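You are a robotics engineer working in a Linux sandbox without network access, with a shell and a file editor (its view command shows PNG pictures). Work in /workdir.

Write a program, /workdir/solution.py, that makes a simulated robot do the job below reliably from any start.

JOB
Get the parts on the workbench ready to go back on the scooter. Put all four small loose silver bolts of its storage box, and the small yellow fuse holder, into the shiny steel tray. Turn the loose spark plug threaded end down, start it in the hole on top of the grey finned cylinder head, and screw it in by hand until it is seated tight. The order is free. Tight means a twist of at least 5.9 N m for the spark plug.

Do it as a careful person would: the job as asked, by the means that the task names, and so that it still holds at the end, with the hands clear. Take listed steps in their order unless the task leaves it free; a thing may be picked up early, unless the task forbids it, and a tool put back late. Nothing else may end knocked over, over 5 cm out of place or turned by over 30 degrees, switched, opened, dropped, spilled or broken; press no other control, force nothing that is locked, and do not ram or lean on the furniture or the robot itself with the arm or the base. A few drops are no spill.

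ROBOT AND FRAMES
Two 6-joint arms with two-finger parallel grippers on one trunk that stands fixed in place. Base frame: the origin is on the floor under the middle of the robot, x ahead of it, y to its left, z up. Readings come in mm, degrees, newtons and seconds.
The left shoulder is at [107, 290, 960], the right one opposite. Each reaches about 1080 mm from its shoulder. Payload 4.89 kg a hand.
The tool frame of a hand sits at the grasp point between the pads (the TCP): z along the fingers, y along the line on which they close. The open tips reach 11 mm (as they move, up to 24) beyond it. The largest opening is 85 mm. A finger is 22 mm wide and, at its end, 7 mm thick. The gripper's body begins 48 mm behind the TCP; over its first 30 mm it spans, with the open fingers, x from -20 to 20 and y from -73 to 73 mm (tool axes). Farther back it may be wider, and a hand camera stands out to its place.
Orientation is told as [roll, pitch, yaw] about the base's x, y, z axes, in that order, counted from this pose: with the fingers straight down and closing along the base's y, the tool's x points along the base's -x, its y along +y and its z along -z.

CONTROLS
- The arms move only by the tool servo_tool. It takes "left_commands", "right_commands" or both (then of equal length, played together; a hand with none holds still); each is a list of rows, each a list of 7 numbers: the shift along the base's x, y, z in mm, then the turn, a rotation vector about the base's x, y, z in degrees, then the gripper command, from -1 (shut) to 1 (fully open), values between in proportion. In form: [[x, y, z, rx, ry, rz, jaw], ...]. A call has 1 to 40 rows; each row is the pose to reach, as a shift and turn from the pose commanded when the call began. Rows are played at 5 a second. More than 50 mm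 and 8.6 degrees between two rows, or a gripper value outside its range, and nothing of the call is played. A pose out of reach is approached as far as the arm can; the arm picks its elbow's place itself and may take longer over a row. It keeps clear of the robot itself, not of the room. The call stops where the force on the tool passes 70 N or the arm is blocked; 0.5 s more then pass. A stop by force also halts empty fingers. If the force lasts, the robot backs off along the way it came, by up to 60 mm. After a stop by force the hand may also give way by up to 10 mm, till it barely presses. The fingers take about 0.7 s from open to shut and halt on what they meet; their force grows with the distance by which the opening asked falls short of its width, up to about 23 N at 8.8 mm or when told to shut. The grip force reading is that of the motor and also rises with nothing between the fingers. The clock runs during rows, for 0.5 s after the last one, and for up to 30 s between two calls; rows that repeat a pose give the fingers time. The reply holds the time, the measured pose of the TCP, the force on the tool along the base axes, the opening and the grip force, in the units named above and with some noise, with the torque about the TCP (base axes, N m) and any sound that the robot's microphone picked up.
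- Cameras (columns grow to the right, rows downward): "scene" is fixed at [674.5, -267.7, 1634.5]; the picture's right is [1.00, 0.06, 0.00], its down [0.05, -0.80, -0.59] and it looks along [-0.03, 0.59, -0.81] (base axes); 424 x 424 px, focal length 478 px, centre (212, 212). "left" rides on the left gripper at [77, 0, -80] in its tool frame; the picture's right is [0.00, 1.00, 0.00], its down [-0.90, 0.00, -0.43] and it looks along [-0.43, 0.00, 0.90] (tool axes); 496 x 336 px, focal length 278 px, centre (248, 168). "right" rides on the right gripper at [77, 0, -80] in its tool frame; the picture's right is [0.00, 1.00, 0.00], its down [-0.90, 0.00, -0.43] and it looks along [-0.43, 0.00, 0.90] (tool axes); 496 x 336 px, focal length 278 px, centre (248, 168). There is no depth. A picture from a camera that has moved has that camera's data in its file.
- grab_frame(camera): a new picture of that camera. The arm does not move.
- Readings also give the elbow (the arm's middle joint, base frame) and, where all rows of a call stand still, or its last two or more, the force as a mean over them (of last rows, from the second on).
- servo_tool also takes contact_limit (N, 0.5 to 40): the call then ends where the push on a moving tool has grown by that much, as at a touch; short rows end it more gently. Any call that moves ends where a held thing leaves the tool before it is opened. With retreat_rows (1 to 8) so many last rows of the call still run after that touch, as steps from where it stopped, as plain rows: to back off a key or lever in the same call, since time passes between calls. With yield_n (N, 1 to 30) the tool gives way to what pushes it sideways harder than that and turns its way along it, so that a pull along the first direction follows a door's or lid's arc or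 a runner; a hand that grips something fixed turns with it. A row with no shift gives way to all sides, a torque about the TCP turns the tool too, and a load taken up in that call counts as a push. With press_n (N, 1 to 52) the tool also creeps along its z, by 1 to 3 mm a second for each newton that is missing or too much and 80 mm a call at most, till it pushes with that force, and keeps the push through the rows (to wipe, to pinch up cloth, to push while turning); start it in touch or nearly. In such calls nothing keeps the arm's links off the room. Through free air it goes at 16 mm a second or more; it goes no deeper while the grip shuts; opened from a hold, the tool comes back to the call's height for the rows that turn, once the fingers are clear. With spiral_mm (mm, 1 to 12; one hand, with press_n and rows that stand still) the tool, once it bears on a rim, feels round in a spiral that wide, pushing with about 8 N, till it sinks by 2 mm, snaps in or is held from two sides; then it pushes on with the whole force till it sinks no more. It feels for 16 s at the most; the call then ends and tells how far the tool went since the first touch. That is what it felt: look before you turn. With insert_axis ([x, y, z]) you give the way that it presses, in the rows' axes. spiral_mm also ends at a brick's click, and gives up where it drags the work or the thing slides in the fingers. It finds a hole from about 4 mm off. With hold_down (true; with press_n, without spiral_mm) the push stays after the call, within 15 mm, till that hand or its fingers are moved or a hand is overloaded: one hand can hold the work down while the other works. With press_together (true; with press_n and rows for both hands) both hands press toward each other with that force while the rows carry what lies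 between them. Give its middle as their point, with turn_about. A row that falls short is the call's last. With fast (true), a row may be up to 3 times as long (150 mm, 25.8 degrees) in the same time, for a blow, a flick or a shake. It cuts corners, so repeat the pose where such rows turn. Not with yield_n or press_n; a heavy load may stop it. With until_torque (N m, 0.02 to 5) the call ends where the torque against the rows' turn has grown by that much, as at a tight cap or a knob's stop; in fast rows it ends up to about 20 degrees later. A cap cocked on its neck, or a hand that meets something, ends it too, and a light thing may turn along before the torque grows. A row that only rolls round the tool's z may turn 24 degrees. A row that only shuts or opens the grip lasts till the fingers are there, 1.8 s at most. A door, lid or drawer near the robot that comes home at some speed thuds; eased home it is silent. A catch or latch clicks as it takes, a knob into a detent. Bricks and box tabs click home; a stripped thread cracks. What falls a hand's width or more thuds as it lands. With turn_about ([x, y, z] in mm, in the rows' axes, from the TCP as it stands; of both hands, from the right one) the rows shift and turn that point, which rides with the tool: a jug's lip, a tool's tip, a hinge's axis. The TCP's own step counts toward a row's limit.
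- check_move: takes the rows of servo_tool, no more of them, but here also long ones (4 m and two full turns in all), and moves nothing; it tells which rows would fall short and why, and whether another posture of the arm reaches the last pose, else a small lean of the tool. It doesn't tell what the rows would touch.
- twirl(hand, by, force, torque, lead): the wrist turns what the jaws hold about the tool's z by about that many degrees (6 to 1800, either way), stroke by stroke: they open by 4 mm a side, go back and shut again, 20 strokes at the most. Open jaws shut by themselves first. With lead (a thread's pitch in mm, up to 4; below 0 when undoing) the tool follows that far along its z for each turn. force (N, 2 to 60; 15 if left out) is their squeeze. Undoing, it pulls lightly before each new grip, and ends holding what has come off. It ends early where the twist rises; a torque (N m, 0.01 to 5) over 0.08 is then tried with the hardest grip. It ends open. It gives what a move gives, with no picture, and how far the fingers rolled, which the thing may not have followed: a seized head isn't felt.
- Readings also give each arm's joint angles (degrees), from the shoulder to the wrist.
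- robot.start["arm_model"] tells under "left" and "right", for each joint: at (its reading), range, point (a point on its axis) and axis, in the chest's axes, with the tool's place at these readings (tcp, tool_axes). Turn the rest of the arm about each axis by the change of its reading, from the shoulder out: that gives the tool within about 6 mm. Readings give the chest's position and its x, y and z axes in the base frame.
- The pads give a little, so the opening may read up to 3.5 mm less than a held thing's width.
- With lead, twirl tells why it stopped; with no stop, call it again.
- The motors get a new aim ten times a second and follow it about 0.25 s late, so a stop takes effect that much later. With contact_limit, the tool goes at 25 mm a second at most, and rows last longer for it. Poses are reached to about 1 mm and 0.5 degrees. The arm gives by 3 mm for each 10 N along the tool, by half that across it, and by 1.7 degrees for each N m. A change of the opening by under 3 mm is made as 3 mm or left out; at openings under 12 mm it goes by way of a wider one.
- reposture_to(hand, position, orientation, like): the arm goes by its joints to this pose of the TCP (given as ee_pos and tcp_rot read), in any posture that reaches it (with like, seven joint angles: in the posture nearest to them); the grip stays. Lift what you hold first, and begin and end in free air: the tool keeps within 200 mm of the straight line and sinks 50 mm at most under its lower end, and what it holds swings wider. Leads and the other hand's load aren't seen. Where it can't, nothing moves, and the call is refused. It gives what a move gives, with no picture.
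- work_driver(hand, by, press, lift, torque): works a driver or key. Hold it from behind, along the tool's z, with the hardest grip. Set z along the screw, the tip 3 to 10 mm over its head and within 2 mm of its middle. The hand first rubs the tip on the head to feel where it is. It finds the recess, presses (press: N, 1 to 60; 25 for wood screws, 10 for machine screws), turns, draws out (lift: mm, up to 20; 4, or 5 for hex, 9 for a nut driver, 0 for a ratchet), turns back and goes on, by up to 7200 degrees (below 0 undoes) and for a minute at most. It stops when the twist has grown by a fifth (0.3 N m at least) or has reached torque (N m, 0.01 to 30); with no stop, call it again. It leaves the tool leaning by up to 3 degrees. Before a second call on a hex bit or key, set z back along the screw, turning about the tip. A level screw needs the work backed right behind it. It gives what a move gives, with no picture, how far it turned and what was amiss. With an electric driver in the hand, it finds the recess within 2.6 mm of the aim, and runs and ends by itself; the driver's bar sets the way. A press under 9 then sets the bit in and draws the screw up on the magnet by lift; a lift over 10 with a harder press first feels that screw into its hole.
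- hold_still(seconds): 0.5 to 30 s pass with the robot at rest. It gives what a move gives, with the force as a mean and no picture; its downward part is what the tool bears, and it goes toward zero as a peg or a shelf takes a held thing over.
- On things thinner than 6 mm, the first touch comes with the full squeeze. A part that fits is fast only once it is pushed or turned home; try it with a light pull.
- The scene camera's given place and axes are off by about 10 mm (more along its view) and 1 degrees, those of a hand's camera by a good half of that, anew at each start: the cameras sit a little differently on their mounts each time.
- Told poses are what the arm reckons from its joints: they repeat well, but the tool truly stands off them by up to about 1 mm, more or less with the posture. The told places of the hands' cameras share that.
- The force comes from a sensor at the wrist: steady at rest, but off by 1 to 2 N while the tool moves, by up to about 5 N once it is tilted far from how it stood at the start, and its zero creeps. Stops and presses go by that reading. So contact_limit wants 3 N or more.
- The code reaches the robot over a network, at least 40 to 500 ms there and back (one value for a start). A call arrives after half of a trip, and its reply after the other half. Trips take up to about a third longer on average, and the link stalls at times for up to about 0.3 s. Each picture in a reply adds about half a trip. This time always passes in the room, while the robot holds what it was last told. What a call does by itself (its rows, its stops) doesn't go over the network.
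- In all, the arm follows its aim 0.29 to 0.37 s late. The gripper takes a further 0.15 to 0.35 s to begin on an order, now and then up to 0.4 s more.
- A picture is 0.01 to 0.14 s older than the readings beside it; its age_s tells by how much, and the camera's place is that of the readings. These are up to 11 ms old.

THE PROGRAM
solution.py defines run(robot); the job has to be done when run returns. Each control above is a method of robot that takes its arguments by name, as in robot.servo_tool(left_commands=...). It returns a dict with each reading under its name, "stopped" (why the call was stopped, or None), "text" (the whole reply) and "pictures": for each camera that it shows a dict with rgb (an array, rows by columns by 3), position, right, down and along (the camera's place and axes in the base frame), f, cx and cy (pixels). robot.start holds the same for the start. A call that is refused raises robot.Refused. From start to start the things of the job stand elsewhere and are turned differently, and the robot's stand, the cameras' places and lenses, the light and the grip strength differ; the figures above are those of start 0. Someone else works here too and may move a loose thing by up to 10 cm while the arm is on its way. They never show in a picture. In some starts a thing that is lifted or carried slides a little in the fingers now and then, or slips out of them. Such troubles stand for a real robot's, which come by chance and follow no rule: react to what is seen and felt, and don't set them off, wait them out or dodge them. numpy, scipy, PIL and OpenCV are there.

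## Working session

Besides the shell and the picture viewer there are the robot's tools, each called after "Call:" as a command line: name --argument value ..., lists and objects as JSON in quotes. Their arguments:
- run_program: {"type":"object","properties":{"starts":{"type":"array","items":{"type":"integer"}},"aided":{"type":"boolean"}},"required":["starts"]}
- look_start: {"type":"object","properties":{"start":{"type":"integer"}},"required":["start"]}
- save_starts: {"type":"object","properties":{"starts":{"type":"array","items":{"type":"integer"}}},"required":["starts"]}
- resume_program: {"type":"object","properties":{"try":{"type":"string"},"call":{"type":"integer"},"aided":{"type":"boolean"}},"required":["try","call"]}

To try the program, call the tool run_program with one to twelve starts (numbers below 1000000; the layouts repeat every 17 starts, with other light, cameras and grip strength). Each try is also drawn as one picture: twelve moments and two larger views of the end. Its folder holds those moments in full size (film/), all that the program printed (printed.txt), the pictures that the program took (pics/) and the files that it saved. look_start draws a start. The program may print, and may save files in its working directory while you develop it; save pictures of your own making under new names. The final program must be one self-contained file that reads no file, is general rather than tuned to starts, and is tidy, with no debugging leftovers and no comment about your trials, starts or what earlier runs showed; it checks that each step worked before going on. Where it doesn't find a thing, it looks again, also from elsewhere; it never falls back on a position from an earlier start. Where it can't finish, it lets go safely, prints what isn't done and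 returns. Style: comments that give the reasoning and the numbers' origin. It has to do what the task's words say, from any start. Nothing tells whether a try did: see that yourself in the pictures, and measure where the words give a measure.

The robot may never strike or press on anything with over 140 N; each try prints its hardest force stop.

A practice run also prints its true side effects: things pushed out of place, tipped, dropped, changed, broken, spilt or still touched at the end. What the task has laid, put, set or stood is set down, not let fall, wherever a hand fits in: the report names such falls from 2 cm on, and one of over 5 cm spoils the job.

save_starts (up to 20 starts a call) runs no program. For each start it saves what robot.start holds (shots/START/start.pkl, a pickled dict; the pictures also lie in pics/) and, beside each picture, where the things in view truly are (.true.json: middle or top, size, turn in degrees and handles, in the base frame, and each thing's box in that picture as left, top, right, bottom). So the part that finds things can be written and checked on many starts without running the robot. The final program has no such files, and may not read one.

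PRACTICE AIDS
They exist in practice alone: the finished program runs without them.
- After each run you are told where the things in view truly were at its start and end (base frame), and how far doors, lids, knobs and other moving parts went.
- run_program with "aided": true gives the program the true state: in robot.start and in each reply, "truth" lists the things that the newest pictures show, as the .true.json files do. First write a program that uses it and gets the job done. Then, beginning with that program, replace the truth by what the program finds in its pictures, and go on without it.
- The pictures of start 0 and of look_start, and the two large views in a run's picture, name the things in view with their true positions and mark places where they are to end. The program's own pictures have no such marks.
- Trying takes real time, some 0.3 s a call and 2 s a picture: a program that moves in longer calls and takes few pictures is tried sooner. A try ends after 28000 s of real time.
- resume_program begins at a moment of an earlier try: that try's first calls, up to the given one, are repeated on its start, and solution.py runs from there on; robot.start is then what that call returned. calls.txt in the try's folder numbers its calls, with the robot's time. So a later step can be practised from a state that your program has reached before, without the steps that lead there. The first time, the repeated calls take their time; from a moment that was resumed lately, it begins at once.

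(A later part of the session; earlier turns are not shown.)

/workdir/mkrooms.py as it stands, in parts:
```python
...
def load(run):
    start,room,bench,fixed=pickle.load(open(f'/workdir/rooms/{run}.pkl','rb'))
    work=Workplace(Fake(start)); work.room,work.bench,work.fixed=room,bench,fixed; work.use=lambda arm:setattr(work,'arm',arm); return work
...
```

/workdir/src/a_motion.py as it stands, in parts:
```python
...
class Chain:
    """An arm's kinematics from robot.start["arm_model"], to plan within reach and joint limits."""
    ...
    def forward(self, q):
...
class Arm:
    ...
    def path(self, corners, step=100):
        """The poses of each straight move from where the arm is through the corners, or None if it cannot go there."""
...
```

```bash
cd /workdir && cat src/g_plug.py src/h_spanner.py src/i_job.py
```

```text
from f_parts import *
from functools import partial

# The plug, measured from its threaded end: thread to 19 mm, hexagon to 30.5, ceramic to 58, terminal to 66.
PLUG_LENGTH, THREAD_LENGTH, PITCH = 66, 19, 1.0
PLUG_OUTLINE = block((-33, 33), (-8, 8), (0, 16), 9)
# The thread takes from 1.5 mm off, so spots 2 mm apart leave no gap. The first axis is the one that is less well known.
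SPOTS = [(0, 0), (2, 0), (-2, 0), (1, 1.8), (-1, -1.8), (-1, 1.8), (1, -1.8), (4, 0), (-4, 0)]


# How a rod sits in the fingers: its axes (the first runs toward its foot) and its foot, both in tool axes.
Hold = namedtuple("Hold", "axes foot")
SLIDE = 18                              # room that is left for an upright rod to slide down in the fingers


def as_held(work, axes, foot):
    """The hold on a rod that lay so when it was gripped. The pads have centred it."""
    p, R = work.origin
    return Hold(R.T @ axes, (foot - p) @ R * [1, 0, 1])


def upright(hold, point, yaw):
    """The pose that stands the rod with its foot on the point, the fingers leaning toward yaw."""
    R = turn((yaw + 180) * UP) @ turn([0, 90, 0]) @ hold.axes.T
    return point - R @ hold.foot, R


def yaw_of(hold, R):
    """The yaw of an upright pose."""
    return bearing((R @ hold.axes)[:, 1]) + 90


def rearing(work, hold, lying, yaw):
    """Poses that raise the held rod from a lying pose onto its foot and turn it to about this yaw, each as low as is clear.

    The bench lets the fingers take a lying rod only some 6 mm deep. Upright, it can slide in them without coming out.
    """
    arm, (p, R), options = work.arm, lying, []
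    points, axis = np.vstack([hand_points(arm.width), arm.load]), R @ hold.axes[:, 0]
    pitch = unit(np.cross(UP, axis)) * np.degrees(np.arccos(-axis[2]))
    for off, delay, long_way in product((0, 40, -40, 80, -80), (12, 6, 0), (False, True)):
        spin = wrap(yaw + off - yaw_of(hold, turn(pitch) @ R))
        spin -= np.copysign(360, spin) * long_way
        poses, z, cost = [], p[2], abs(off) + abs(spin) / 10 - delay
        # Twelve rows raise it; the turn about the upright, 7.5 degrees a row, begins after so many of them.
        for k in range(1, max(12, delay + int(abs(spin) / 7.5) + 1) + 1):
            Rk = turn(np.sign(spin) * np.clip((k - delay) * 7.5, 0, abs(spin)) * UP) @ turn(pitch * min(k / 12, 1)) @ R
            z = max(z, work.bench + 4 - (points @ Rk[2]).min())
            while work.room.clearance(at(p, z - 3) + points @ Rk.T) < min(2 * k - 6, 4) and z < work.bench + 400:
                z += 5
            poses.append((at(p, z), Rk))
            cost += (z - p[2]) * np.linalg.norm(Rk[:2] @ hold.axes[:, 0]) / 2     # how far it may fall while it is aslant
        # The hand rises ahead of a turn that needs much more height.
        poses = [(at(p, max(q[2], later[2] - 15)), Rk) for (q, Rk), (later, _) in zip(poses, poses[1:] + poses[-1:])]
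        options.append(Option(cost, arm, arm.width, [lying] + poses))
    option = work.choose(options, enough=0)
    return option.poses if option else [lying]


def stand_up(work, hold, pose):
    """Carries the rod that has just been taken, upright, to the pose."""
    arm = work.arm
    *via, last = rearing(work, hold, (arm.p, arm.R), yaw_of(hold, pose[1]))
    arm.go(*last, via=via)
    arm.load = np.vstack([arm.load, arm.load + SLIDE * hold.axes[:, 0]])
    work.travel(*pose)


def locate_hole(work):
    """Views from three sides cancel what is left of the camera's errors."""
    guess = work.known("head").point
    work.use(work.nearest(guess)[0])
    outward = bearing(guess - work.arm.chain.base)
    hole, miss = sight_hole([work.look(guess, 180, outward + off) for off in (120, 0, -120)], guess)
    if miss > 3 or abs(hole[2] - guess[2]) > 8:
        raise Trouble("the views of the hole do not agree")
    return at(hole, guess[2])


def slanted_grips(work, plug, hole):
    """The ceramic between fingers that lean 45 degrees toward the thread: a quarter turn of the wrist then stands the plug up."""
    along = heading(plug.yaw)
    R = attitude(plug.yaw + 180, 45 * along)
    # The axis is 8 mm high; 3 mm more keep the lower corner of the fingers off the bench.
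    p = at(plug.point, work.bench + 11) - 11 * along - 20 * R[:, 2]
    for arm in work.arms:
        outward = bearing(hole - arm.chain.base)
        poses = [(p, R), (p + 120 * UP, R), (hole + 80 * UP, attitude(outward, 45 * heading(outward)))]
        yield Option(np.linalg.norm(hole - arm.chain.base) / 100, arm, 30, poses)


def lay_plug_out(work, plug, hole):
    """Takes the plug from above and lays it on a free stretch of the bench, where the slanted grip works."""
    room, arm = work.room, work.nearest(plug.point, hole)[0]
    hexagon = plug._replace(point=plug.point + 8 * heading(plug.yaw))
    grip = work.choose(grips(arm, hexagon, work.bench, (36, 28), (0,)))
    if grip is None:
        raise Trouble("the fingers have no room at the plug")
    (p, R), options = grip.poses[0], []
    for place, off in product(room.patch.points()[::10, ::10][room.insets[::10, ::10] > 60], (-40, 40)):
        yaw = bearing(place - arm.chain.base) + off
        spin = turn((yaw - plug.yaw) * UP)
        slanted = next(o for o in slanted_grips(work, Found(1, place, yaw), hole) if o.arm is arm)
        poses = [(place + spin @ (p - at(plug.point, work.bench)), spin @ R)] + slanted.poses[:2]
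        options.append(Option(np.linalg.norm(place - plug.point) / 10, arm, 36, poses))
    # The plug's ends stand out 30 mm beyond the fingers.
    place = work.choose(options, enough=45, least=35)
    if place is None:
        raise Trouble("the bench has no free place for the plug")
    work.pick(grip, (9, 21), at(plug.point, work.bench) + PLUG_OUTLINE @ turn(plug.yaw * UP).T)
    q, S = place.poses[0]
    if not work.set_down(q, S):
        raise Trouble("the plug does not come to lie")
    spin = S @ R.T
    laid = Found(1, q + spin @ (plug.point - p), plug.yaw + bearing(spin[:, 0]))
    room.put("plug", laid)
    return laid


def start_thread(work, hole, hold):
    """Sets the held plug on the hole and turns it, spot after spot, till a light pull finds it fast."""
    arm = work.arm
    outward, twist = bearing(hole - arm.chain.base), 40
    stand, foot = partial(upright, hold), hold.foot
    option = work.choose(Option(abs(off) / 15, arm, 30, [stand(hole + height * UP, outward + off + turned) for height, turned in
                                                         ((SLIDE + 7, twist / 2), (0, twist / 2), (0, -twist / 2))]) for off in range(-90, 91, 15))
    if option is None:
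        raise Trouble("the hand has no room at the hole")
    yaw = yaw_of(hold, option.poses[0][1])
    stand_up(work, hold, option.poses[0])
    clear = SLIDE + 7
    for along, across in SPOTS:
        spot = hole + along * heading(yaw) + across * heading(yaw + 90)
        arm.go(*stand(spot + clear * UP, yaw), within=0.4)
        arm.rest()
        free = arm.force[2]
        if not arm.feel(*stand(spot - 6 * UP, yaw), step=1.5):
            break
        clear = (arm.p + arm.R @ foot - hole)[2] + 8            # the touch tells how far the plug has slid
        arm.play([[0, 0, -2.5, 0, 0, 0]] * 3)
        arm.play([[0, 0, 0, 0, 0, -min(angle, twist)] for angle in range(5, twist + 11, 5)], turn_about=(arm.R @ foot).tolist())
        low = (arm.p + arm.R @ foot)[2]
        # The arm gives way, so it is raised bit by bit, till either the plug comes up or it pulls back.
        for _ in range(6):
            arm.play([[0, 0, 3, 0, 0, 0]] * 3)
            if arm.force[2] < free - 4.5:
                return True
            if (arm.p + arm.R @ foot)[2] > low + 3:
                break
    arm.go(*option.poses[0])
    return False


def start_plug(work):
    """Takes the plug from the bench, starts it in its hole and lets go. Returns the hole's place."""
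    plug, hole = work.known("plug"), locate_hole(work)
    for _ in range(3):
        plug = work.examine("plug", plug)
        work.room.take(plug)
        option = work.choose(slanted_grips(work, plug, hole), least=2)
        if option:
            break
        plug = lay_plug_out(work, plug, hole)
    else:
        raise Trouble("the plug lies where it cannot be taken")
    arm, axes = option.arm, turn(plug.yaw * UP)
    work.pick(option, (8, 13), at(plug.point, work.bench) + PLUG_OUTLINE @ axes.T)
    if not start_thread(work, hole, as_held(work, axes, at(plug.point, work.bench + 8) + 33 * axes[:, 0])):
        raise Trouble("the plug's thread does not take")
    arm.load = None
    arm.play([[0, 0, -3, 0, 0, 0]])                             # takes the pull off
    arm.grip(32)
    del work.sought["plug"]
    work.fix("standing plug", hole)
    arm.go(arm.p - 45 * arm.R[:, 2], arm.R)
    return hole


def plug_top(arm, centre, R):
    """The height of the plug's terminal, felt with the shut fingers."""
    above = centre + (PLUG_LENGTH + tip_length(0) + 8) * UP
    arm.go(above, R)
    arm.grip(0)
    if not arm.feel(above - (THREAD_LENGTH + 14) * UP, R):
        raise Trouble("the plug does not stand in its hole")
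    top = arm.p[2] - tip_length(0)
    arm.go(above, R)
    arm.grip(28)
    return top


def roll(arm, angle, **options):
    """Turns the upright tool about its axis, in the longest rows that are allowed for that."""
    n = int(np.ceil(abs(angle) / 23.5))
    return arm.play([[0, 0, 0, 0, 0, angle * k / n] for k in range(1, n + 1)], **options)


def find_corners(arm):
    """Turns the shut fingers on, over the seated hexagon, whose corners force them 2 mm apart every 60 degrees.

    Returns the direction of two of these corners, or None if the plug turns along.
    """
    yaws, widths = [], []
    for _ in range(12):
        roll(arm, -5)
        yaws.append(np.radians(yaw_and_lean(arm.R)[0]))
        widths.append(arm.width)
    waves = np.column_stack([np.cos(6 * np.array(yaws)), np.sin(6 * np.array(yaws)), np.ones(len(yaws))])
    fit = np.linalg.lstsq(waves, widths, rcond=None)[0]
    if np.hypot(*fit[:2]) < 0.7 or np.std(waves @ fit - widths) > 0.35:
        return None
    return bearing(fit) / 6 + 90                                # the fingers close across the tool's yaw


def run_down(work, hole):
    """Screws the started plug in with the fingers till it sits. Returns its axis and the direction of two of its corners."""
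    arm, centre, stroke = work.nearest(hole)[0], hole.copy(), 300
    work.use(arm)
    outward = bearing(hole - arm.chain.base)
    work.travel(hole + 115 * UP, attitude(outward))
    # The wrist's last joint goes 175 degrees to either side, so the strokes are laid evenly about its middle.
    first = outward - arm.q[5] * np.sign(arm.chain.forward(arm.q)[3][5, 2]) + stroke / 2
    R = attitude(first)
    for _ in range(4):
        depth = hole[2] + PLUG_LENGTH - plug_top(arm, centre, R)
        for _ in range(12):
            # The tips are 3.5 mm over the hexagon's lower edge: that keeps them off the boss when the plug is down.
            arm.go(at(centre, hole[2] - min(depth, THREAD_LENGTH) + 22.5 + tip_length(16)), R, within=1.5)
            if not 14 < arm.grip(0) < 20:
                raise Trouble(f"the fingers closed to {arm.width:.0f} mm on the plug's hexagon")
            # The plug has pushed the hand onto its axis, in the direction in which the fingers close.
            centre += arm.R[:, 1] * ((arm.p - centre) @ arm.R[:, 1]) * [1, 1, 0]
            # The free thread takes 0.08 N m; the weakest grip slips over the corners at about 0.25.
            seated = roll(arm, -stroke, until_torque=0.17)
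            centre += arm.R[:, 1] * ((arm.p - centre) @ arm.R[:, 1]) * [1, 1, 0]
            turned = (first - yaw_and_lean(arm.R)[0] + 20) % 360 - 20
            depth += PITCH * turned / 360
            arm.grip(28)
            roll(arm, turned)
            if seated:
                arm.grip(0)
                corners = find_corners(arm)
                arm.grip(28)
                if corners is not None:
                    depth = hole[2] + PLUG_LENGTH - plug_top(arm, centre, R)
                    if depth < THREAD_LENGTH - 4:
                        raise Trouble(f"the plug binds {depth:.0f} mm down its thread of {THREAD_LENGTH}")
                    work.fix("standing plug", None)
                    work.fix("seated plug", centre)
                    return centre, corners
    raise Trouble("the plug turns but does not come to its seat")
from g_plug import *

# The spanner, from its middle: the socket's mouth at 77.5 mm, the T bar at -72.5. It lies with the socket raised by 4 degrees.
SPANNER_OUTLINE = np.vstack([block((5, 77.5), (-11, 11), (-11, 11), 12), block((-78, 5), (-6, 6), (-6, 6), 12),
                             block((-78, -67), (-90, 90), (-5, 5), 12)])
MOUTH, BAR = 77.5, -72.5
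TIGHT, AIM = 5.9, 7.2                   # N m: what is asked, and that with a margin for the sensor and the socket's drag


def lying(work, spanner):
    """The axes and the middle of the spanner as it lies on the bench."""
    return turn(spanner.yaw * UP) @ turn([0, -4.4, 0]), at(spanner.point, work.bench + 10.6)


def shaft_grips(work, spanner, home, arms):
    """The shaft, near the centre of weight, between fingers that lean toward the socket; the same hold must reach its home.

    The shaft has twelve flats and rolls off its edges, so the hand is rolled by 15 degrees to meet two flats.
    """
    for arm, lean, rolled in product(arms, (28, 35, 20), (15, -15)):
        poses = []
        for axes, middle in lying(work, spanner), lying(work, home):
            R, p = axes @ turn([rolled, 0, 0]) @ attitude(180, (lean - 4.4, 0, 0)), middle - 14 * axes[:, 0]
            # The finger tips go as deep as they can, their lowest corner 1.5 mm over the bench.
            p = p + R[:, 2] * ((p + hand_points(24) @ R.T)[:, 2].min() - work.bench - 1.5) / -R[2, 2]
            poses += [(p, R), (p + 60 * UP, R)]
        yield Option(abs(lean - 28) / 4, arm, 24, poses)


def take_spanner(work, home):
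    room, spanner = work.room, work.known("spanner")
    room.take(spanner)
    option = work.choose(shaft_grips(work, spanner, home, work.arms))
    room.put("spanner", spanner)
    if option:
        spanner = work.examine("spanner", spanner)
        room.take(spanner)
        option = work.choose(shaft_grips(work, spanner, home, [work.arm]))
    if option is None:
        raise Trouble("the spanner lies where it cannot be taken")
    axes, middle = lying(work, spanner)
    work.pick(option, (9, 15), middle + SPANNER_OUTLINE @ axes.T, deeper=2.5)
    return as_held(work, axes, middle + MOUTH * axes[:, 0])


def lay_spanner(work, hold, home):
    """Lays the spanner down as it lay at first, but up to 15 mm farther from its neighbours."""
    arm, (axes, middle) = work.arm, lying(work, home)
    R = axes @ hold.axes.T
    p = middle + MOUTH * axes[:, 0] - R @ hold.foot
    points = p + np.vstack([hand_points(25), arm.load]) @ R.T
    shifts = [shift for shift in [np.zeros(3)] + [15 * heading(angle) for angle in range(0, 360, 30)] if arm.reaches((p + shift, R))]
    shift = max(shifts, key=lambda shift: min(work.room.clearance(points + shift), 18), default=None)
    if shift is None:
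        raise Trouble("the arm does not reach the spanner's place")
    if arm.R[2] @ hold.axes[:, 0] < -0.5:                       # it is upright
        *via, last = rearing(work, hold, (p + shift + 22 * UP, R), yaw_of(hold, arm.R))[::-1]
        work.travel(*(via or [last])[0])
        arm.go(*last, via=via[1:])
    if not work.set_down(p + shift, R, early=12):
        raise Trouble("the spanner does not come to lie in its place")
    work.room.put("spanner", home._replace(point=home.point + shift))


def fit_socket(work, hold, centre, corners):
    """Lowers the socket over the plug, its T bar along the hexagon's corners, and lets go. Returns the hold's yaw."""
    arm, options = work.arm, []
    for yaw in corners + np.arange(30, 360, 60):
        # The hand has to get there again when the spanner has turned by some 20 degrees.
        poses = [upright(hold, centre + height * UP, yaw - turned) for turned, height in ((0, 52 + SLIDE), (0, 0), (25, 0), (25, 52 + SLIDE))]
        options.append(Option(abs(wrap(yaw - 10 - bearing(centre - arm.chain.base))) / 15, arm, 40, poses))
    option = work.choose(options)
    if option is None:
        raise Trouble("the hand has no room to set the spanner on the plug")
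    (above, R), mouth = option.poses[0], lambda: arm.p + arm.R @ hold.foot - centre
    stand_up(work, hold, (above, R))
    # The mouth may land on the terminal, 47 mm over the boss, or on the ceramic, 39 to 34, which it passes from 3 mm off.
    # From the collar down, 17, it is guided. The pads centre it, so it can be off only in the direction of their lean.
    for off in 0, 4, -4, 8, -8, 12, -12:
        spot = above + off * heading(yaw_of(hold, R))
        arm.go(spot, R, within=0.7, via=[(at(arm.p, above[2]), R)])
        arm.feel(spot - (58 + SLIDE) * UP, R, step=3)
        if mouth()[2] < 32:
            break
    # Over the plug, and not beside it, the socket is held from both sides.
    arm.play([[0, 0, 3, 0, 0, 0]])
    across, forces = unit(np.cross(arm.R[:, 2], UP)), []
    for shift in 5, -10, 5:
        arm.play([np.r_[shift * across, 0, 0, 0]] * 3)
        forces.append(arm.force @ across)
    if mouth()[2] > 35 or forces[1] - forces[0] < 1.8:
        arm.move(at(arm.p, above[2]), arm.R)
        raise Trouble("the socket does not go over the plug")
    # If it still stands on the hexagon's corners, it sinks by its own weight once it is turned.
    yaw, arm.load = yaw_of(hold, arm.R), None
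    arm.grip(40)
    work.fix("standing spanner", centre)
    arm.go(arm.p - 70 * arm.R[:, 2], arm.R)
    return yaw


def lever(work, centre, yaw):
    """Turns the T bar with the flanks of the open fingers, as a pure couple. Returns the twist reached and the spanner's new yaw."""
    middle, options = centre + (MOUTH - BAR - 2) * UP, []
    for arm, lean, back in product(work.arms, (0, 6, 12), (0, 180)):
        # The fingers start 45 degrees off the bar and meet it at 20; the plug is tight some 15 degrees later.
        R = attitude(yaw + back + 45, lean * heading(bearing(centre - arm.chain.base) + 30))
        poses = [(middle + 45 * UP, R), (middle + 45 * UP, turn(-85 * UP) @ R)]
        options.append(Option(lean + np.linalg.norm(centre - arm.chain.base) / 100, arm, 85, poses))
    option = work.choose(options)
    if option is None:
        raise Trouble("no arm reaches the spanner's T bar")
    arm, (above, R) = option.arm, option.poses[0]
    arm.opening = 85
    work.travel(above, R)
    arm.go(above, R, within=1)
    if arm.feel(middle, R, step=5):
        arm.go(above, R)
        raise Trouble("the fingers do not get past the T bar")
    arm.rest()
    free, twist, asked = arm.moment[2], 0.0, 0
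    while twist < AIM and asked < 80:
        # Arm and seat together take up at most 0.6 N m for each degree that is asked.
        step = np.clip((AIM - twist) / 0.6, 0.8, 6)
        if arm.play([[0, 0, 0, 0, 0, -step / 2]] + [[0, 0, 0, 0, 0, -step]] * 3):
            break
        twist, asked = arm.moment[2] - free, asked + step
    yaw += min(wrap(bearing(arm.R[:, 1]) - bearing(R[:, 1])) + 25, 0)
    arm.play([[0, 0, 0, 0, 0, 3 * k] for k in range(1, 10)])
    arm.move(above, R)
    return twist, yaw


def pull_spanner(work, arm, hold, centre, yaw):
    """Takes the spanner off the plug."""
    work.use(arm)
    p, R = upright(hold, centre, yaw)
    arm.opening = 40
    work.travel(p - 130 * R[:, 2], R)
    arm.go(p - 40 * R[:, 2], R, within=1)
    arm.feel(p, R, step=8, limit=5)
    if 9 < arm.grip(0) < 15:
        arm.load = np.vstack([hold.foot + (SPANNER_OUTLINE + [slid - MOUTH, 0, 0]) @ hold.axes.T for slid in (0, SLIDE)])
        if not arm.feel(p + (52 + SLIDE) * UP, R, step=3, limit=20):
            return work.fix("standing spanner", None)
    arm.load = None
    arm.grip(40)
    arm.go(arm.p - 130 * R[:, 2], R)
    raise Trouble("the spanner does not come off the plug")


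class Tightening:
    """The fingers slip over the hexagon at about 0.5 N m, so the last few degrees are turned with the hand spanner."""

    def __init__(self, centre, corners):
        self.centre, self.corners = centre, corners
        self.twist = 0.0
        self.home = None                # where the spanner lay at first
        self.standing = None            # the arm, hold and yaw with which it was left on the plug

    def advance(self, work):
        """Goes on from wherever the spanner is, till the plug is tight and the spanner back in its place."""
        if work.room.all("spanner") or not self.standing:
            spanner, self.standing = work.known("spanner"), None
            self.home = self.home or spanner
            work.fix("standing spanner", None)
            # Half of the 5 cm and 30 degrees by which it may be out of place.
            if self.twist >= TIGHT and np.linalg.norm(spanner.point - self.home.point) < 25 and abs(wrap(spanner.yaw - self.home.yaw)) < 15:
                return
            hold = take_spanner(work, self.home)
            if self.twist < TIGHT:
                self.standing = work.arm, hold, fit_socket(work, hold, self.centre, self.corners)
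        if self.standing:
            arm, hold, yaw = self.standing
            for _ in range(3):
                if self.twist < AIM:
                    twist, yaw = lever(work, self.centre, yaw)
                    self.twist, self.standing, self.corners = max(twist, self.twist), (arm, hold, yaw), yaw + 90
            # The same hold lays it on the same side. It is now taken 5 mm deeper, by which it will sink onto the bench.
            hold = hold._replace(foot=hold.foot - 5 * np.cross(hold.axes[:, 0], [0, 1, 0]))
            pull_spanner(work, arm, hold, self.centre, yaw)
            self.standing = None
        lay_spanner(work, hold, self.home)
        if self.twist < TIGHT:
            raise Trouble(f"the twist rose to {self.twist:.1f} N m only")
from h_spanner import *


def fit_plug(work):
    """Starts the plug, screws it down with the fingers and tightens it. Returns what is not done."""
    undone, last = "the plug is not started in its hole", None
    try:
        hole = persist(work, start_plug)
        undone = "the plug is not screwed down"
        last = Tightening(*persist(work, run_down, hole, tries=2))
        undone = "the plug is not tight"
        persist(work, last.advance)
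    except Trouble:
        return ["the spanner is not back in its place" if last and last.twist >= TIGHT else undone]
    print(f"The plug is tight with {last.twist:.1f} N m.")
    return []


def run(robot):
    work, undone = Workplace(robot), []
    try:
        work.survey()
        # The plug comes first: should it slip out and land in the tray, that is still empty.
        undone += fit_plug(work)
        undone += tidy_up(work)
        if work.arm:
            work.park(work.arm)
    except (Trouble, robot.Refused) as trouble:
        undone.append(f"the rest of the job, as {trouble}")
    print("Not done: " + "; ".join(undone) if undone else "The job is done.")
```

```bash
cd /workdir && cat exp2.py | head -60; cat build.py; cat rp.py | head -80; cat mkrooms.py; cat t_r.py
```

```text
import sys; sys.path.insert(0,'/workdir'); sys.path.insert(0,'/workdir/src')
from a_motion import *
import pickle,re
def run(robot):
    rng=np.random.default_rng(0); arms=[Arm(robot,s) for s in('left','right')]; out=[]
    for a in arms: a.go(np.array([350,np.copysign(480,a.chain.base[1]),1150.]),TOOL_DOWN)
    while len(out)<500:
        a=arms[len(out)%2]; sg=np.sign(a.chain.base[1])
        p=np.array([rng.uniform(200,520),sg*rng.uniform(-150,600),rng.uniform(820,1120)]); R=attitude(rng.uniform(-180,180),rng.choice([0,20,45,45,66])*heading(rng.uniform(-180,180)))
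        poses,q=a.chain.route(a.q,(a.p,a.R),(p,R),45)
        if q is None or len(poses)>40: continue
        rows,last,qs,qk=[],np.zeros(3),[],a.q
        for pk,Rk in poses:
            short=rotvec(Rk@a.R.T); last=min(short,short*(1-360/max(np.linalg.norm(short),1e-9)),key=lambda v:np.linalg.norm(v-last))
            rows.append([*map(float,pk-a.p),*map(float,last),0]); qk=a.chain.follow(qk,[(pk,Rk)]); qs.append(qk)
        try: out.append((a.side,qs,robot.check_move(**{a.side+'_commands':rows})['text']))
        except robot.Refused as e: out.append((a.side,qs,'refused '+str(e)))
    pickle.dump(({k:v for k,v in robot.start.items() if k!='pictures'},out),open('/workdir/selfc.pkl','wb'))
    print(sum('short' in o[2] for o in out))
"""python build.py [dev]: joins src/*.py into solution.py (final) or writes the logging driver"""
import glob,re,sys
parts=[open(p).read() for p in sorted(glob.glob('/workdir/src/[a-z]_*.py'))]
body=[re.sub(r'^(from|import) .*\n','',s,flags=re.M).strip('\n') for s in parts]
text=open('/workdir/src/head.txt').read()+'\n'+'\n\n\n'.join(body)+'\n'
open('/workdir/final.py','w').write(text)
if sys.argv[1:]==['dev']: text+=open('/workdir/devtail.txt').read()
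open('/workdir/solution.py','w').write(text)
"""offline access to a recorded run"""
import glob,pickle,re
from dm import *
def records(run):
    f=open(glob.glob(f'/workdir/runs/{run}/rec.pkl')[0],'rb'); out=[]
    while True:
        try: out.append(pickle.load(f))
        except EOFError: return out
class Replay:
    class Refused(Exception): pass
    def __init__(s,run): s.rec=records(run); s.start=s.rec[0][2]; s.k=0
    def __getattr__(s,name):
        def g(**k):
            s.k+=1; n,_,rep=s.rec[s.k]; assert n==name,(s.k,n,name); return rep
        return g
def run_views(run):
    """all views of a run (with .call, .rgb), cameras calibrated from the first 18"""
    from b_views import View,Camera,calibrate,rough_level
    import os
    rec=records(run); C={'left':Camera(),'right':Camera()}; V=[]; w={}
    for k,(n,a,rep) in enumerate(rec):
        for s in C:
            if s+'_grip_width' in rep: w[s]=rep[s+'_grip_width']
        if n=='grab_frame' and a['camera'] in C:
            s=a['camera']; v=View(rep['pictures'][s],C[s],w[s]); v.call=k; v.side=s; v.rgb=rep['pictures'][s]['rgb'].astype(np.float32); v.truth=rep.get('truth'); V.append(v)
    N=20 if int(run[:3])<32 else 22
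    for c in C.values(): c.learn_wood([v for v in V[:N] if v.camera is c])
    p=glob.glob(f'/workdir/runs/{run}/')[0]+'cal.pkl'
    if not os.path.exists(p):
        b,m=calibrate(V[:N],rough_level(V[:N],range(760,850,10))); pickle.dump((b,m,{s:C[s].mount for s in C}),open(p,'wb'))
    b,m,M=pickle.load(open(p,'rb'))
    for s in C: C[s].mount[:]=M[s]
    T={}
    for n,a,rep in rec[:72]:
        for t in rep.get('truth') or []:
            L=T.setdefault(t['name'],[])
            if all(np.linalg.norm(np.subtract(t['centre'],o['centre']))>5 for o in L): L.append(t)
    return V,b,m,T
def colour(chart):
    l,w,g=np.moveaxis(chart.tones+[0,0.65,0.03],-1,0)
    rgb=np.dstack([l+w/2-g/3,l+2*g/3,l-w/2-g/3]); return (np.exp(rgb)*130*chart.seen[...,None])[::-1]
def restore(work,run):
    """gives a Workplace the room of a recorded run's first survey"""
    V,b,m,T=run_views(run)
    work.bench,work.marks=b,m
    work.cameras={a:next(v.camera for v in V if v.side==a.side) for a in work.arms}
    work.sweep=lambda:V[:20 if int(run[:3])<32 else 22]; work.park=lambda a:None
    work.survey(); del work.sweep,work.park; work.surveys=1
def sweeps(run):
    """the survey sweeps of a run: (views, truth by name), with bench and marks"""
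    V,b,m,_=run_views(run)
    import re
    ends=[int(x) for x in re.findall(r'#(\d+) survey',open(glob.glob(f'/workdir/runs/{run}/log.txt')[0]).read())]
    out=[]
    for e in ends:
        S=[v for v in V if e-(64 if int(run[:3])<32 else 70)<v.call<=e and abs(v.told[0][2]-1200)<6]
        T={}
        for v in S:
            for t in v.truth or []:
                L=T.setdefault(t['name'],[])
                if all(np.linalg.norm(np.subtract(t['centre'],o['centre']))>5 for o in L): L.append(t)
        out.append((S,T))
    return out,b,m
from rp import *
from i_job import *
import sys,os
class Fake:
    class Refused(Exception): pass
    def __init__(s,start): s.start=start
    def check_move(s,**k): return {'text':'ok'}
def load(run):
    start,room,bench,fixed=pickle.load(open(f'/workdir/rooms/{run}.pkl','rb'))
    work=Workplace(Fake(start)); work.room,work.bench,work.fixed=room,bench,fixed; work.use=lambda arm:setattr(work,'arm',arm); return work
if __name__=='__main__':
    os.makedirs('rooms',exist_ok=True)
    for run in sys.argv[1:]:
        start=records(run)[0][2]; start={k:v for k,v in start.items() if k!='pictures'}
        work=Workplace(Fake(start)); restore(work,run); work.room.ways=None
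        pickle.dump((start,work.room,work.bench,work.fixed),open(f'rooms/{run}.pkl','wb')); print(run,flush=True)
from mkrooms import *
import time
np.set_printoptions(precision=0,suppress=True,linewidth=220)
def show(tag,work,hold,p,R,yaw):
    t=time.time(); P=rearing(work,hold,(p,R),yaw)
    print(tag,work.arm.side,'want %.0f'%yaw,'%.1fs'%(time.time()-t),'got %.0f'%wrap(yaw_of(hold,P[-1][1])),len(P),' '.join('%.0f'%(q[2]-p[2]) for q,S in P[1:16]),'..%.0f'%(P[-1][0][2]-p[2]),flush=True)
def put(work,arm,p,R,w,load):
    arm.q=arm.chain.route(arm.q,(arm.p,arm.R),(p,R))[1]; arm.p,arm.R,arm.width=p,R,w; arm.load=(load-p)@R; work.origin=p,R
for f in sorted(glob.glob('rooms/*.pkl')):
    run=f[6:-4]; work=load(run); hole=work.known('head').point
    plug=work.known('plug'); work.room.take(plug); o=work.choose(slanted_grips(work,plug,hole),least=2)
    if o:
        axes=turn(plug.yaw*UP); put(work,o.arm,*o.poses[0],10.4,at(plug.point,work.bench)+PLUG_OUTLINE@axes.T)
        show(run+' plug %.0f'%plug.yaw,work,as_held(work,axes,at(plug.point,work.bench+8)+33*axes[:,0]),*o.poses[0],bearing(hole-o.arm.chain.base)+20)
    work=load(run); sp=work.known('spanner'); work.fix('seated plug',hole); work.room.take(sp)
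    o=work.choose(shaft_grips(work,sp,sp,work.arms)); arm=o.arm; p,R=o.poses[0]; p=p+2*R[:,2]
    axes,mid=lying(work,sp); put(work,arm,p,R,11.6,mid+SPANNER_OUTLINE@axes.T)
    hold=as_held(work,axes,mid+MOUTH*axes[:,0]); out=bearing(hole-arm.chain.base)
    for yaw in out-20,out+40: show(run+' spanner %.0f'%sp.yaw,work,hold,p,R,yaw)
```

```bash
cd /workdir && python - <<'E'
import pickle, numpy as np, re
start, S = pickle.load(open('selfc.pkl','rb'))
print(start['arm_model']['right'])
n=0
for side,qs,text in S:
    if 'fall short' in text:
        n+=1
        print(side, len(qs), text[:420].replace('\n',' | '))
print(n)
E
```

```text
{'at': [-21.31, -7.26, 0.0, 95.21, 87.94, 89.98, -21.31], 'range': [[-170.0, 170.0], [-95.0, 112.0], [0.0, 0.0], [2.0, 164.0], [-66.0, 273.0], [-170.0, 170.0], [-175.0, 175.0]], 'point': [[60.0, -420.0, 0.0], [110.2, -291.4, 0.0], [110.2, -291.4, 0.0], [12.5, -394.0, 421.6], [377.5, -536.3, 435.6], [423.6, -418.0, 435.6], [516.8, -454.3, 335.6]], 'axis': [[0.0, 0.0, 1.0], [0.3634, 0.9316, 0.0], [0.0, 0.0, 0.0], [0.3634, 0.9316, 0.0], [-0.3634, -0.9316, 0.0], [-0.9316, 0.3634, 0.0001], [0.0001, 0.0004, -1.0]], 'slides': [False, False, False, False, False, False, False], 'tcp': [516.8, -454.3, 193.6], 'tool_axes': [[-1.0, 0.0, -0.0001], [0.0, 1.0, 0.0004], [0.0001, 0.0004, -1.0]]}
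right 13 right hand would fall short: row 13 (row 13: the arm would meet the robot's body; short by 6.0 mm and 1.0 degrees; no clear posture reaches the last pose from here; it does with the tool turned by [-4.0, 5.0, -14.0] degrees about the base axes)
right 24 right hand would fall short: row 24 (row 24: the arm would meet the robot's body; short by 5.0 mm and 3.0 degrees; no clear posture reaches the last pose from here; it does with the tool turned by [8.0, 12.0, -2.0] degrees about the base axes)
right 14 right hand would fall short: row 11, 12, 13, 14 (row 11: the arm would meet the robot's body; short by 10.0 mm and 3.0 degrees; no clear posture reaches the last pose from here; it does with the tool turned by [-15.0, 19.0, 18.0] degrees about the base axes)
left 14 left hand would fall short: row 14 (row 14: the arm would meet the other arm; short by 8.0 mm and 1.0 degrees; no clear posture reaches the last pose from here; it does with the tool turned by [-9.0, 11.0, 6.0] degrees about the base axes)
left 20 left hand would fall short: row 19, 20 (row 19: the arm would meet the robot's body; short by 4.0 mm and 2.0 degrees; no clear posture reaches the last pose from here; it does with the tool turned by [-9.0, 4.0, -11.0] degrees about the base axes)
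right 11 right hand would fall short: row 8, 9, 10, 11 (row 8: the arm would meet the robot's body; short by 8.0 mm and 3.0 degrees; another posture of the arm reaches the last pose)
right 10 right hand would fall short: row 8, 9, 10 (row 8: the arm would meet the robot's body; short by 9.0 mm and 3.0 degrees; no clear posture reaches the last pose from here; it does with the tool turned by [-11.0, 14.0, 24.0] degrees about the base axes)
right 38 right hand would fall short: row 38 (row 38: the arm would meet the robot's body; short by 9.0 mm and 4.0 degrees; no clear posture reaches the last pose from here; it does with the tool turned by [10.0, 11.0, -2.0] degrees about the base axes)
right 25 right hand would fall short: row 20, 21, 22, 23, 24, 25 (row 20: the arm would meet the robot's body; short by 10.0 mm and 4.0 degrees; another posture of the arm reaches the last pose)
right 13 right hand would fall short: row 13 (row 13: the arm would meet the robot's body; short by 9.0 mm and 4.0 degrees; no clear posture reaches the last pose from here; it does with the tool turned by [5.0, 4.0, -13.0] degrees about the base axes)
left 11 left hand would fall short: row 9, 10, 11 (row 9: the arm would meet the robot's body; short by 20.0 mm and 4.0 degrees; no clear posture reaches the last pose from here; it does with the tool turned by [-4.0, 21.0, -21.0] degrees about the base axes)
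right 14 right hand would fall short: row 14 (row 14: the arm would meet the other arm; short by 19.0 mm and 2.0 degrees; no clear posture reaches the last pose from here; it does with the tool turned by [-13.0, 4.0, -7.0] degrees about the base axes)
left 11 left hand would fall short: row 9, 10, 11 (row 9: the arm would meet the robot's body; short by 25.0 mm and 6.0 degrees; no clear posture reaches the last pose from here; it does with the tool turned by [-10.0, 26.0, -10.0] degrees about the base axes)
left 8 left hand would fall short: row 5, 6, 7, 8 (row 5: the arm would meet the robot's body; short by 32.0 mm and 6.0 degrees; no clear posture reaches the last pose from here; it does with the tool turned by [-1.0, 13.0, -7.0] degrees about the base axes)
left 37 left hand would fall short: row 35, 36, 37 (row 35: the arm would meet the robot's body; short by 6.0 mm and 4.0 degrees; no clear posture reaches the last pose from here; it does with the tool turned by [5.0, -10.0, -11.0] degrees about the base axes)
right 31 right hand would fall short: row 29, 30, 31 (row 29: the arm would meet the other arm; short by 9.0 mm and 3.0 degrees; no clear posture reaches the last pose from here; it does with the tool turned by [14.0, 5.0, 3.0] degrees about the base axes)
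left 20 left hand would fall short: row 18, 19, 20 (row 18: the arm would meet the robot's body; short by 6.0 mm and 3.0 degrees; no clear posture reaches the last pose from here; it does with the tool turned by [-11.0, -6.0, -9.0] degrees about the base axes)
left 16 left hand would fall short: row 15, 16 (row 15: the arm would meet the robot's body; short by 6.0 mm and 3.0 degrees; no clear posture reaches the last pose from here; it does with the tool turned by [9.0, 12.0, 0.0] degrees about the base axes)
right 18 right hand would fall short: row 15, 16, 17, 18 (row 15: the arm would meet the robot's body; short by 13.0 mm and 4.0 degrees; no clear posture reaches the last pose from here; it does with the tool turned by [-14.0, -2.0, 4.0] degrees about the base axes)
right 23 right hand would fall short: row 20, 21, 22, 23 (row 20: the arm would meet the robot's body; short by 11.0 mm and 8.0 degrees; no clear posture reaches the last pose from here; it does with the tool turned by [9.0, 6.0, 10.0] degrees about the base axes)
right 30 right hand would fall short: row 22, 23, 24, 25, 26, 27, 28, 29, 30 (row 22: the arm would meet the robot's body; short by 8.0 mm and 6.0 degrees; no clear posture reaches the last pose from here; it does with the tool turned by [-6.0, 13.0, 27.0] degrees about the base axes)
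right 25 right hand would fall short: row 24, 25 (row 24: the arm would meet the robot's body; short by 9.0 mm and 7.0 degrees; no clear posture reaches the last pose from here; it does with the tool turned by [-15.0, 3.0, 0.0] degrees about the base axes)
left 22 left hand would fall short: row 15, 16, 17, 18, 19, 20, 21, 22 (row 15: the arm would meet the robot's body; short by 8.0 mm and 8.0 degrees; no clear posture reaches the last pose from here; it does with the tool turned by [-8.0, -10.0, -8.0] degrees about the base axes)
left 39 left hand would fall short: row 29, 30, 31, 32, 33, 34, 35, 36, 37, 38, 39 (row 29: the arm would meet the robot's body; short by 8.0 mm and 8.0 degrees; no clear posture reaches the last pose from here)
24
```

```bash
cd /workdir && python - <<'E'
import sys; sys.path.insert(0,'src')
from a_motion import *
import pickle, re
np.set_printoptions(precision=0,suppress=True,linewidth=220)
start, S = pickle.load(open('selfc.pkl','rb'))
C={s:Chain(start,s) for s in('left','right')}
ok=[]
def feat(side,q):
    tcp,tool,pts,ax=C[side].forward(q); sg=1 if side=='left' else -1
    cam=tcp+tool@[77,0,-80]
    f=lambda p:np.array([p[0],p[1]*sg,p[2]])
    return f(tcp),f(pts[2]),f(pts[3]),f(pts[4]),f(pts[5]),f(cam)
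for side,qs,text in S:
    m=re.search(r'\(row (\d+): ([^;]*);',text)
    k=int(m.group(1))-1 if m else len(qs)
    for q in qs[:k]: ok.append((side,q))
    if m: print(side[0],qs[k],m.group(2)[19:],*feat(side,qs[k]))
Q=np.array([q for s,q in ok]); print(len(Q),Q.max(0),Q.min(0))
print(np.histogram(Q[:,2],np.arange(120,165,4)))
pickle.dump(ok,open('/tmp/ok.pkl','wb'))
E
```

```text
r [ 45.   3. 143. 118. 153.  28.] the robot's body [314. 279. 917.] [  70.  400. 1385.] [ 226.  243. 1062.] [ 136.  153. 1062.] [246. 168. 974.] [211. 258. 952.]
r [ 46. -47. 158. 126. 155. 156.] the robot's body [ 245.  353. 1034.] [-161.  637. 1251.] [  93.  376. 1108.] [   2.  287. 1108.] [ 142.  273. 1092.] [ 230.  245. 1057.]
r [-71. -40. 135.  62.  76. -26.] the robot's body [ 266.  425. 1001.] [ -24.  158. 1284.] [ 105.  527. 1253.] [ 225.  485. 1253.] [ 258.  507. 1117.] [ 211.  423. 1097.]
l [ 69.  28. 103.  96. 120.  18.] the other arm [213.  -9. 847.] [ 126.  231. 1335.] [ 233.  -44. 1076.] [ 115.  -90. 1076.] [ 173. -101.  948.] [147.  -6. 936.]
l [-84. -11. 130.  57.  79.  -8.] the robot's body [249. 498. 985.] [  59.  339. 1377.] [  93.  679. 1184.] [ 220.  666. 1184.] [ 234.  624. 1050.] [ 227.  533. 1088.]
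r [-68. -55. 141. 100.  60. -92.] the robot's body [ 368.  500. 1053.] [ -65.   95. 1204.] [  83.  457. 1232.] [ 200.  409. 1232.] [ 291.  499. 1173.] [ 267.  536. 1084.]
r [ -83.  -52.  132.   29.   73. -102.] the robot's body [ 257.  331. 1068.] [  25.   88. 1223.] [  73.  470. 1291.] [ 199.  455. 1291.] [ 228.  440. 1154.] [ 168.  394. 1090.]
r [  76.   32.  108.   90.  141. -133.] the robot's body [216.  17. 845.] [ 108.  198. 1319.] [ 169.  -47. 1019.] [  46.  -78. 1019.] [126. -76. 903.] [216. -92. 865.]
r [ 20.   1. 160. 174. 142. 118.] the robot's body [329. 382. 889.] [  66.  410. 1385.] [ 186.  367. 1014.] [ 142.  248. 1014.] [274. 284. 975.] [328. 271. 894.]
r [-14.  -5. 138. 118. 155.  30.] the robot's body [350. 579. 992.] [  26.  404. 1383.] [ 304.  473. 1116.] [ 334.  350. 1116.] [ 396.  458. 1049.] [ 308.  478. 1008.]
l [-56. -36. 145.  77.  71. -92.] the robot's body [284. 372. 931.] [ -73.  211. 1305.] [ 135.  518. 1178.] [ 240.  447. 1178.] [ 286.  457. 1045.] [219. 451. 973.]
r [ 64.  50.  66.  52. 112. 110.] the other arm [248. -67. 872.] [ 196.  123. 1232.] [ 350. -193. 1060.] [ 236. -249. 1060.] [ 252. -197.  930.] [ 184. -158.  869.]
l [-69. -57. 145.  74.  82. -16.] the robot's body [244. 426. 948.] [ -63.   84. 1190.] [  79.  449. 1205.] [ 197.  403. 1205.] [ 237.  466. 1085.] [ 194.  389. 1040.]
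l [-42. -56. 139.  93.  63. -30.] the robot's body [ 349.  353. 1049.] [-198.  181. 1198.] [  92.  439. 1245.] [ 177.  344. 1245.] [ 291.  386. 1174.] [ 247.  355. 1091.]
l [  56.    3.  138.  108.  147. -136.] the robot's body [273. 223. 917.] [  65.  400. 1385.] [ 204.  192. 1082.] [  98.  121. 1082.] [198. 123. 982.] [295. 124. 961.]
r [  68.   30.  101.  105.  125. -108.] the other arm [259. -52. 851.] [ 134.  222. 1329.] [ 248.  -53. 1074.] [ 130. -101. 1074.] [ 204. -130.  956.] [ 299. -110.  937.]
l [-107.  -53.  146.   70.   56.  -14.] the robot's body [298. 561. 970.] [ 167.  100. 1219.] [  51.  474. 1195.] [ 172.  511. 1195.] [ 208.  583. 1078.] [ 253.  499. 1051.]
l [ -36.  -54.  140.   86.   90. -153.] the robot's body [257. 397. 994.] [-215.  212. 1209.] [ 102.  442. 1236.] [ 176.  339. 1236.] [ 257.  397. 1136.] [ 293.  466. 1074.]
r [ -34.  -31.  138.   73.   73. -117.] the robot's body [267. 312. 961.] [-117.  291. 1324.] [ 193.  502. 1209.] [ 264.  397. 1209.] [ 306.  390. 1074.] [267. 420. 988.]
r [-65. -55. 130.  48.  60.  47.] the robot's body [ 303.  334. 1077.] [ -82.  100. 1201.] [  78.  441. 1309.] [ 193.  388. 1309.] [ 261.  413. 1187.] [ 309.  327. 1188.]
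r [-77. -21. 134.  66.  75.  43.] the robot's body [274. 479. 972.] [  32.  270. 1357.] [ 115.  622. 1205.] [ 238.  593. 1205.] [ 262.  585. 1066.] [ 311.  499. 1075.]
r [-47. -51. 152. 100.  90. 138.] the robot's body [264. 440. 914.] [-163.  175. 1226.] [ 103.  455. 1156.] [ 195.  367. 1156.] [ 263.  440. 1056.] [340. 446. 994.]
l [-55. -55. 139. 103.  65.  38.] the robot's body [ 373.  453. 1064.] [-132.  131. 1205.] [  90.  452. 1241.] [ 195.  379. 1241.] [ 300.  456. 1186.] [ 330.  378. 1133.]
l [-68. -43. 128.  38.  76. 108.] the robot's body [ 239.  347. 1073.] [ -39.  150. 1273.] [ 105.  514. 1305.] [ 223.  467. 1305.] [ 244.  454. 1166.] [ 319.  408. 1121.]
8338 [ 75.  65. 159. 242. 156. 170.] [-107.  -68.   15.   10.   24. -170.]
(array([894, 700, 592, 418, 296, 202, 174,  97,  73,  24,   0]), array([120, 124, 128, 132, 136, 140, 144, 148, 152, 156, 160, 164]))
```

```bash
cd /workdir && cat lg.sh; cat show.py; ./lg.sh 042_start11 200 | tail -70
```

```text
#!/bin/bash
# short log of a run
grep -v "stopped: stopped\|PRINT\|let_go\| stow .*-> None\|examine  tray" /workdir/runs/$1*/log.txt | sed -e "s/'//g" -e 's/  */ /g' -e 's/ \[[0-9]*s\]$//' | awk '{ if ($3=="survey") print substr($0,1,'${2:-520}'); else print substr($0,1,200)}'
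import sys
from rp import *
from a_motion import *
rec=records(sys.argv[1]); a,b=int(sys.argv[2]),int(sys.argv[3])
foot=np.array([float(v) for v in sys.argv[4].split(',')]) if len(sys.argv)>4 else np.zeros(3)
np.set_printoptions(precision=1,suppress=True,linewidth=220)
side='left'
for k in range(max(a-30,0),min(b+1,len(rec))):
    n,arg,r=rec[k]
    for s in('left','right'):
        if s+'_commands' in arg: side=s
    if k<a: continue
    if n=='check_move': print(k,r['text'][:150]); continue
    if n=='grab_frame': print(k,'frame',[(t['name'],t['centre'],t.get('yaw'),t.get('tilt')) for t in r.get('truth') or [] if t['name'] in('plug spanner','spark plug')]); continue
    R=Rotation.from_euler('xyz',r[side+'_tcp_rot'],degrees=True).as_matrix()@TOOL_DOWN; p=np.array(r[side+'_ee_pos'])
    rows=arg.get(side+'_commands',[[0]*7]); y,l=yaw_and_lean(R)
    print(k,'%.1f'%r['clock'],side[0],len(rows),np.array(rows[-1]),{x:v for x,v in arg.items() if 'comm' not in x and x!='turn_about'},'p',p+R@foot,'y%.1f'%y,l[:2],'F',np.array(r[side+'_ft_force']),'M',np.round(r[side+'_moment'],2).tolist(),'w',r[side+'_grip_width'],'STOP' if r['stopped'] else '')
 111.4 #71 survey 799.4160533114792 [(head, F(1.10 [ 650. -129. 897.4] 0)), (tray, F(1.06 [ 449.5 -218.5 824.4] 90)), (spanner, F(1.21 [739.5 158.5 810.4] 90)), (fuse, F(0.95 [348.5 18. 809.4] -1)), (
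 166.1 #85 sight_hole (,,) [ 650. -129. 897.4] -> ([ 649.7 -129.5 897.9],0.6)
 172.2 #89 examine plug F(1.06 [416.5 -68.5 808.4] 1) -> F(1.21 [418. -69. 808.4] 1)
 193.1 #98 pick Opt(6.6 right 30 [392.9 -69.4 824.6] yaw -179 lean [45. 0.8]) (8,13) -> None
 201.0 #101 stand_up Hold([70.6 -0.1 70.8] [28.7 0. 53.6]) ([ 637.7 -142.1 980.6],) !! Lost it slipped out of the right hand at [392. -70. 872.]
 201.0 #101 start_thread [ 649.7 -129.5 897.4] Hold([70.6 -0.1 70.8] [28.7 0. 53.6]) !! Lost it slipped out of the right hand at [392. -70. 872.]
 306.4 #170 survey 799.4160533114792 [(head, F(1.10 [ 650. -129. 897.4] 0)), (tray, F(1.05 [ 449.5 -218.5 824.4] 90)), (spanner, F(1.22 [740.5 157.5 810.4] 90)), (fuse, F(0.77 [349. 20. 809.4] 4)), (p
 360.3 #183 sight_hole (,,) [ 650. -129. 897.4] -> ([ 649.7 -129.4 898. ],0.6)
 370.4 #188 examine plug F(1.01 [365. -8.5 808.4] 288) -> F(1.20 [363.5 -6.5 808.4] 286)
 387.0 #197 pick Opt(0.3 right 36 [365.7 -14.2 825.5] yaw 106 lean [0. 0.]) (9,21) -> None
 406.2 #207 set_down [329.6 -52. 825.5] -> True
 406.2 #207 lay_plug_out F(1.20 [363.5 -6.5 808.4] 286) [ 649.7 -129.4 897.4] -> F(1.00 [330. -60. 808.4] 453)
 416.7 #213 examine plug F(1.00 [330. -60. 808.4] 453) -> F(1.18 [324.5 -60.5 808.4] 94)
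 435.5 #220 pick Opt(6.6 right 30 [326.3 -85.6 824.6] yaw -86 lean [-3.1 44.9]) (8,13) -> None
 452.3 #227 stand_up Hold([70.8 0.6 70.6] [28.5 0. 53.4]) ([ 637.2 -142. 980.3],) !! Trouble the right arm fell short of [326. -85. 987.]
 452.3 #227 start_thread [ 649.7 -129.4 897.4] Hold([70.8 0.6 70.6] [28.5 0. 53.4]) !! Trouble the right arm fell short of [326. -85. 987.]
 456.2 #230 set_down [326.4 -85.3 825.1] !! Trouble the right arm fell short of [326. -85. 897.]
 466.4 #240 tidy_up -> (fuse holder not in the tray: 1,bolts not in the tray: 4)
 466.4 #240 END
```

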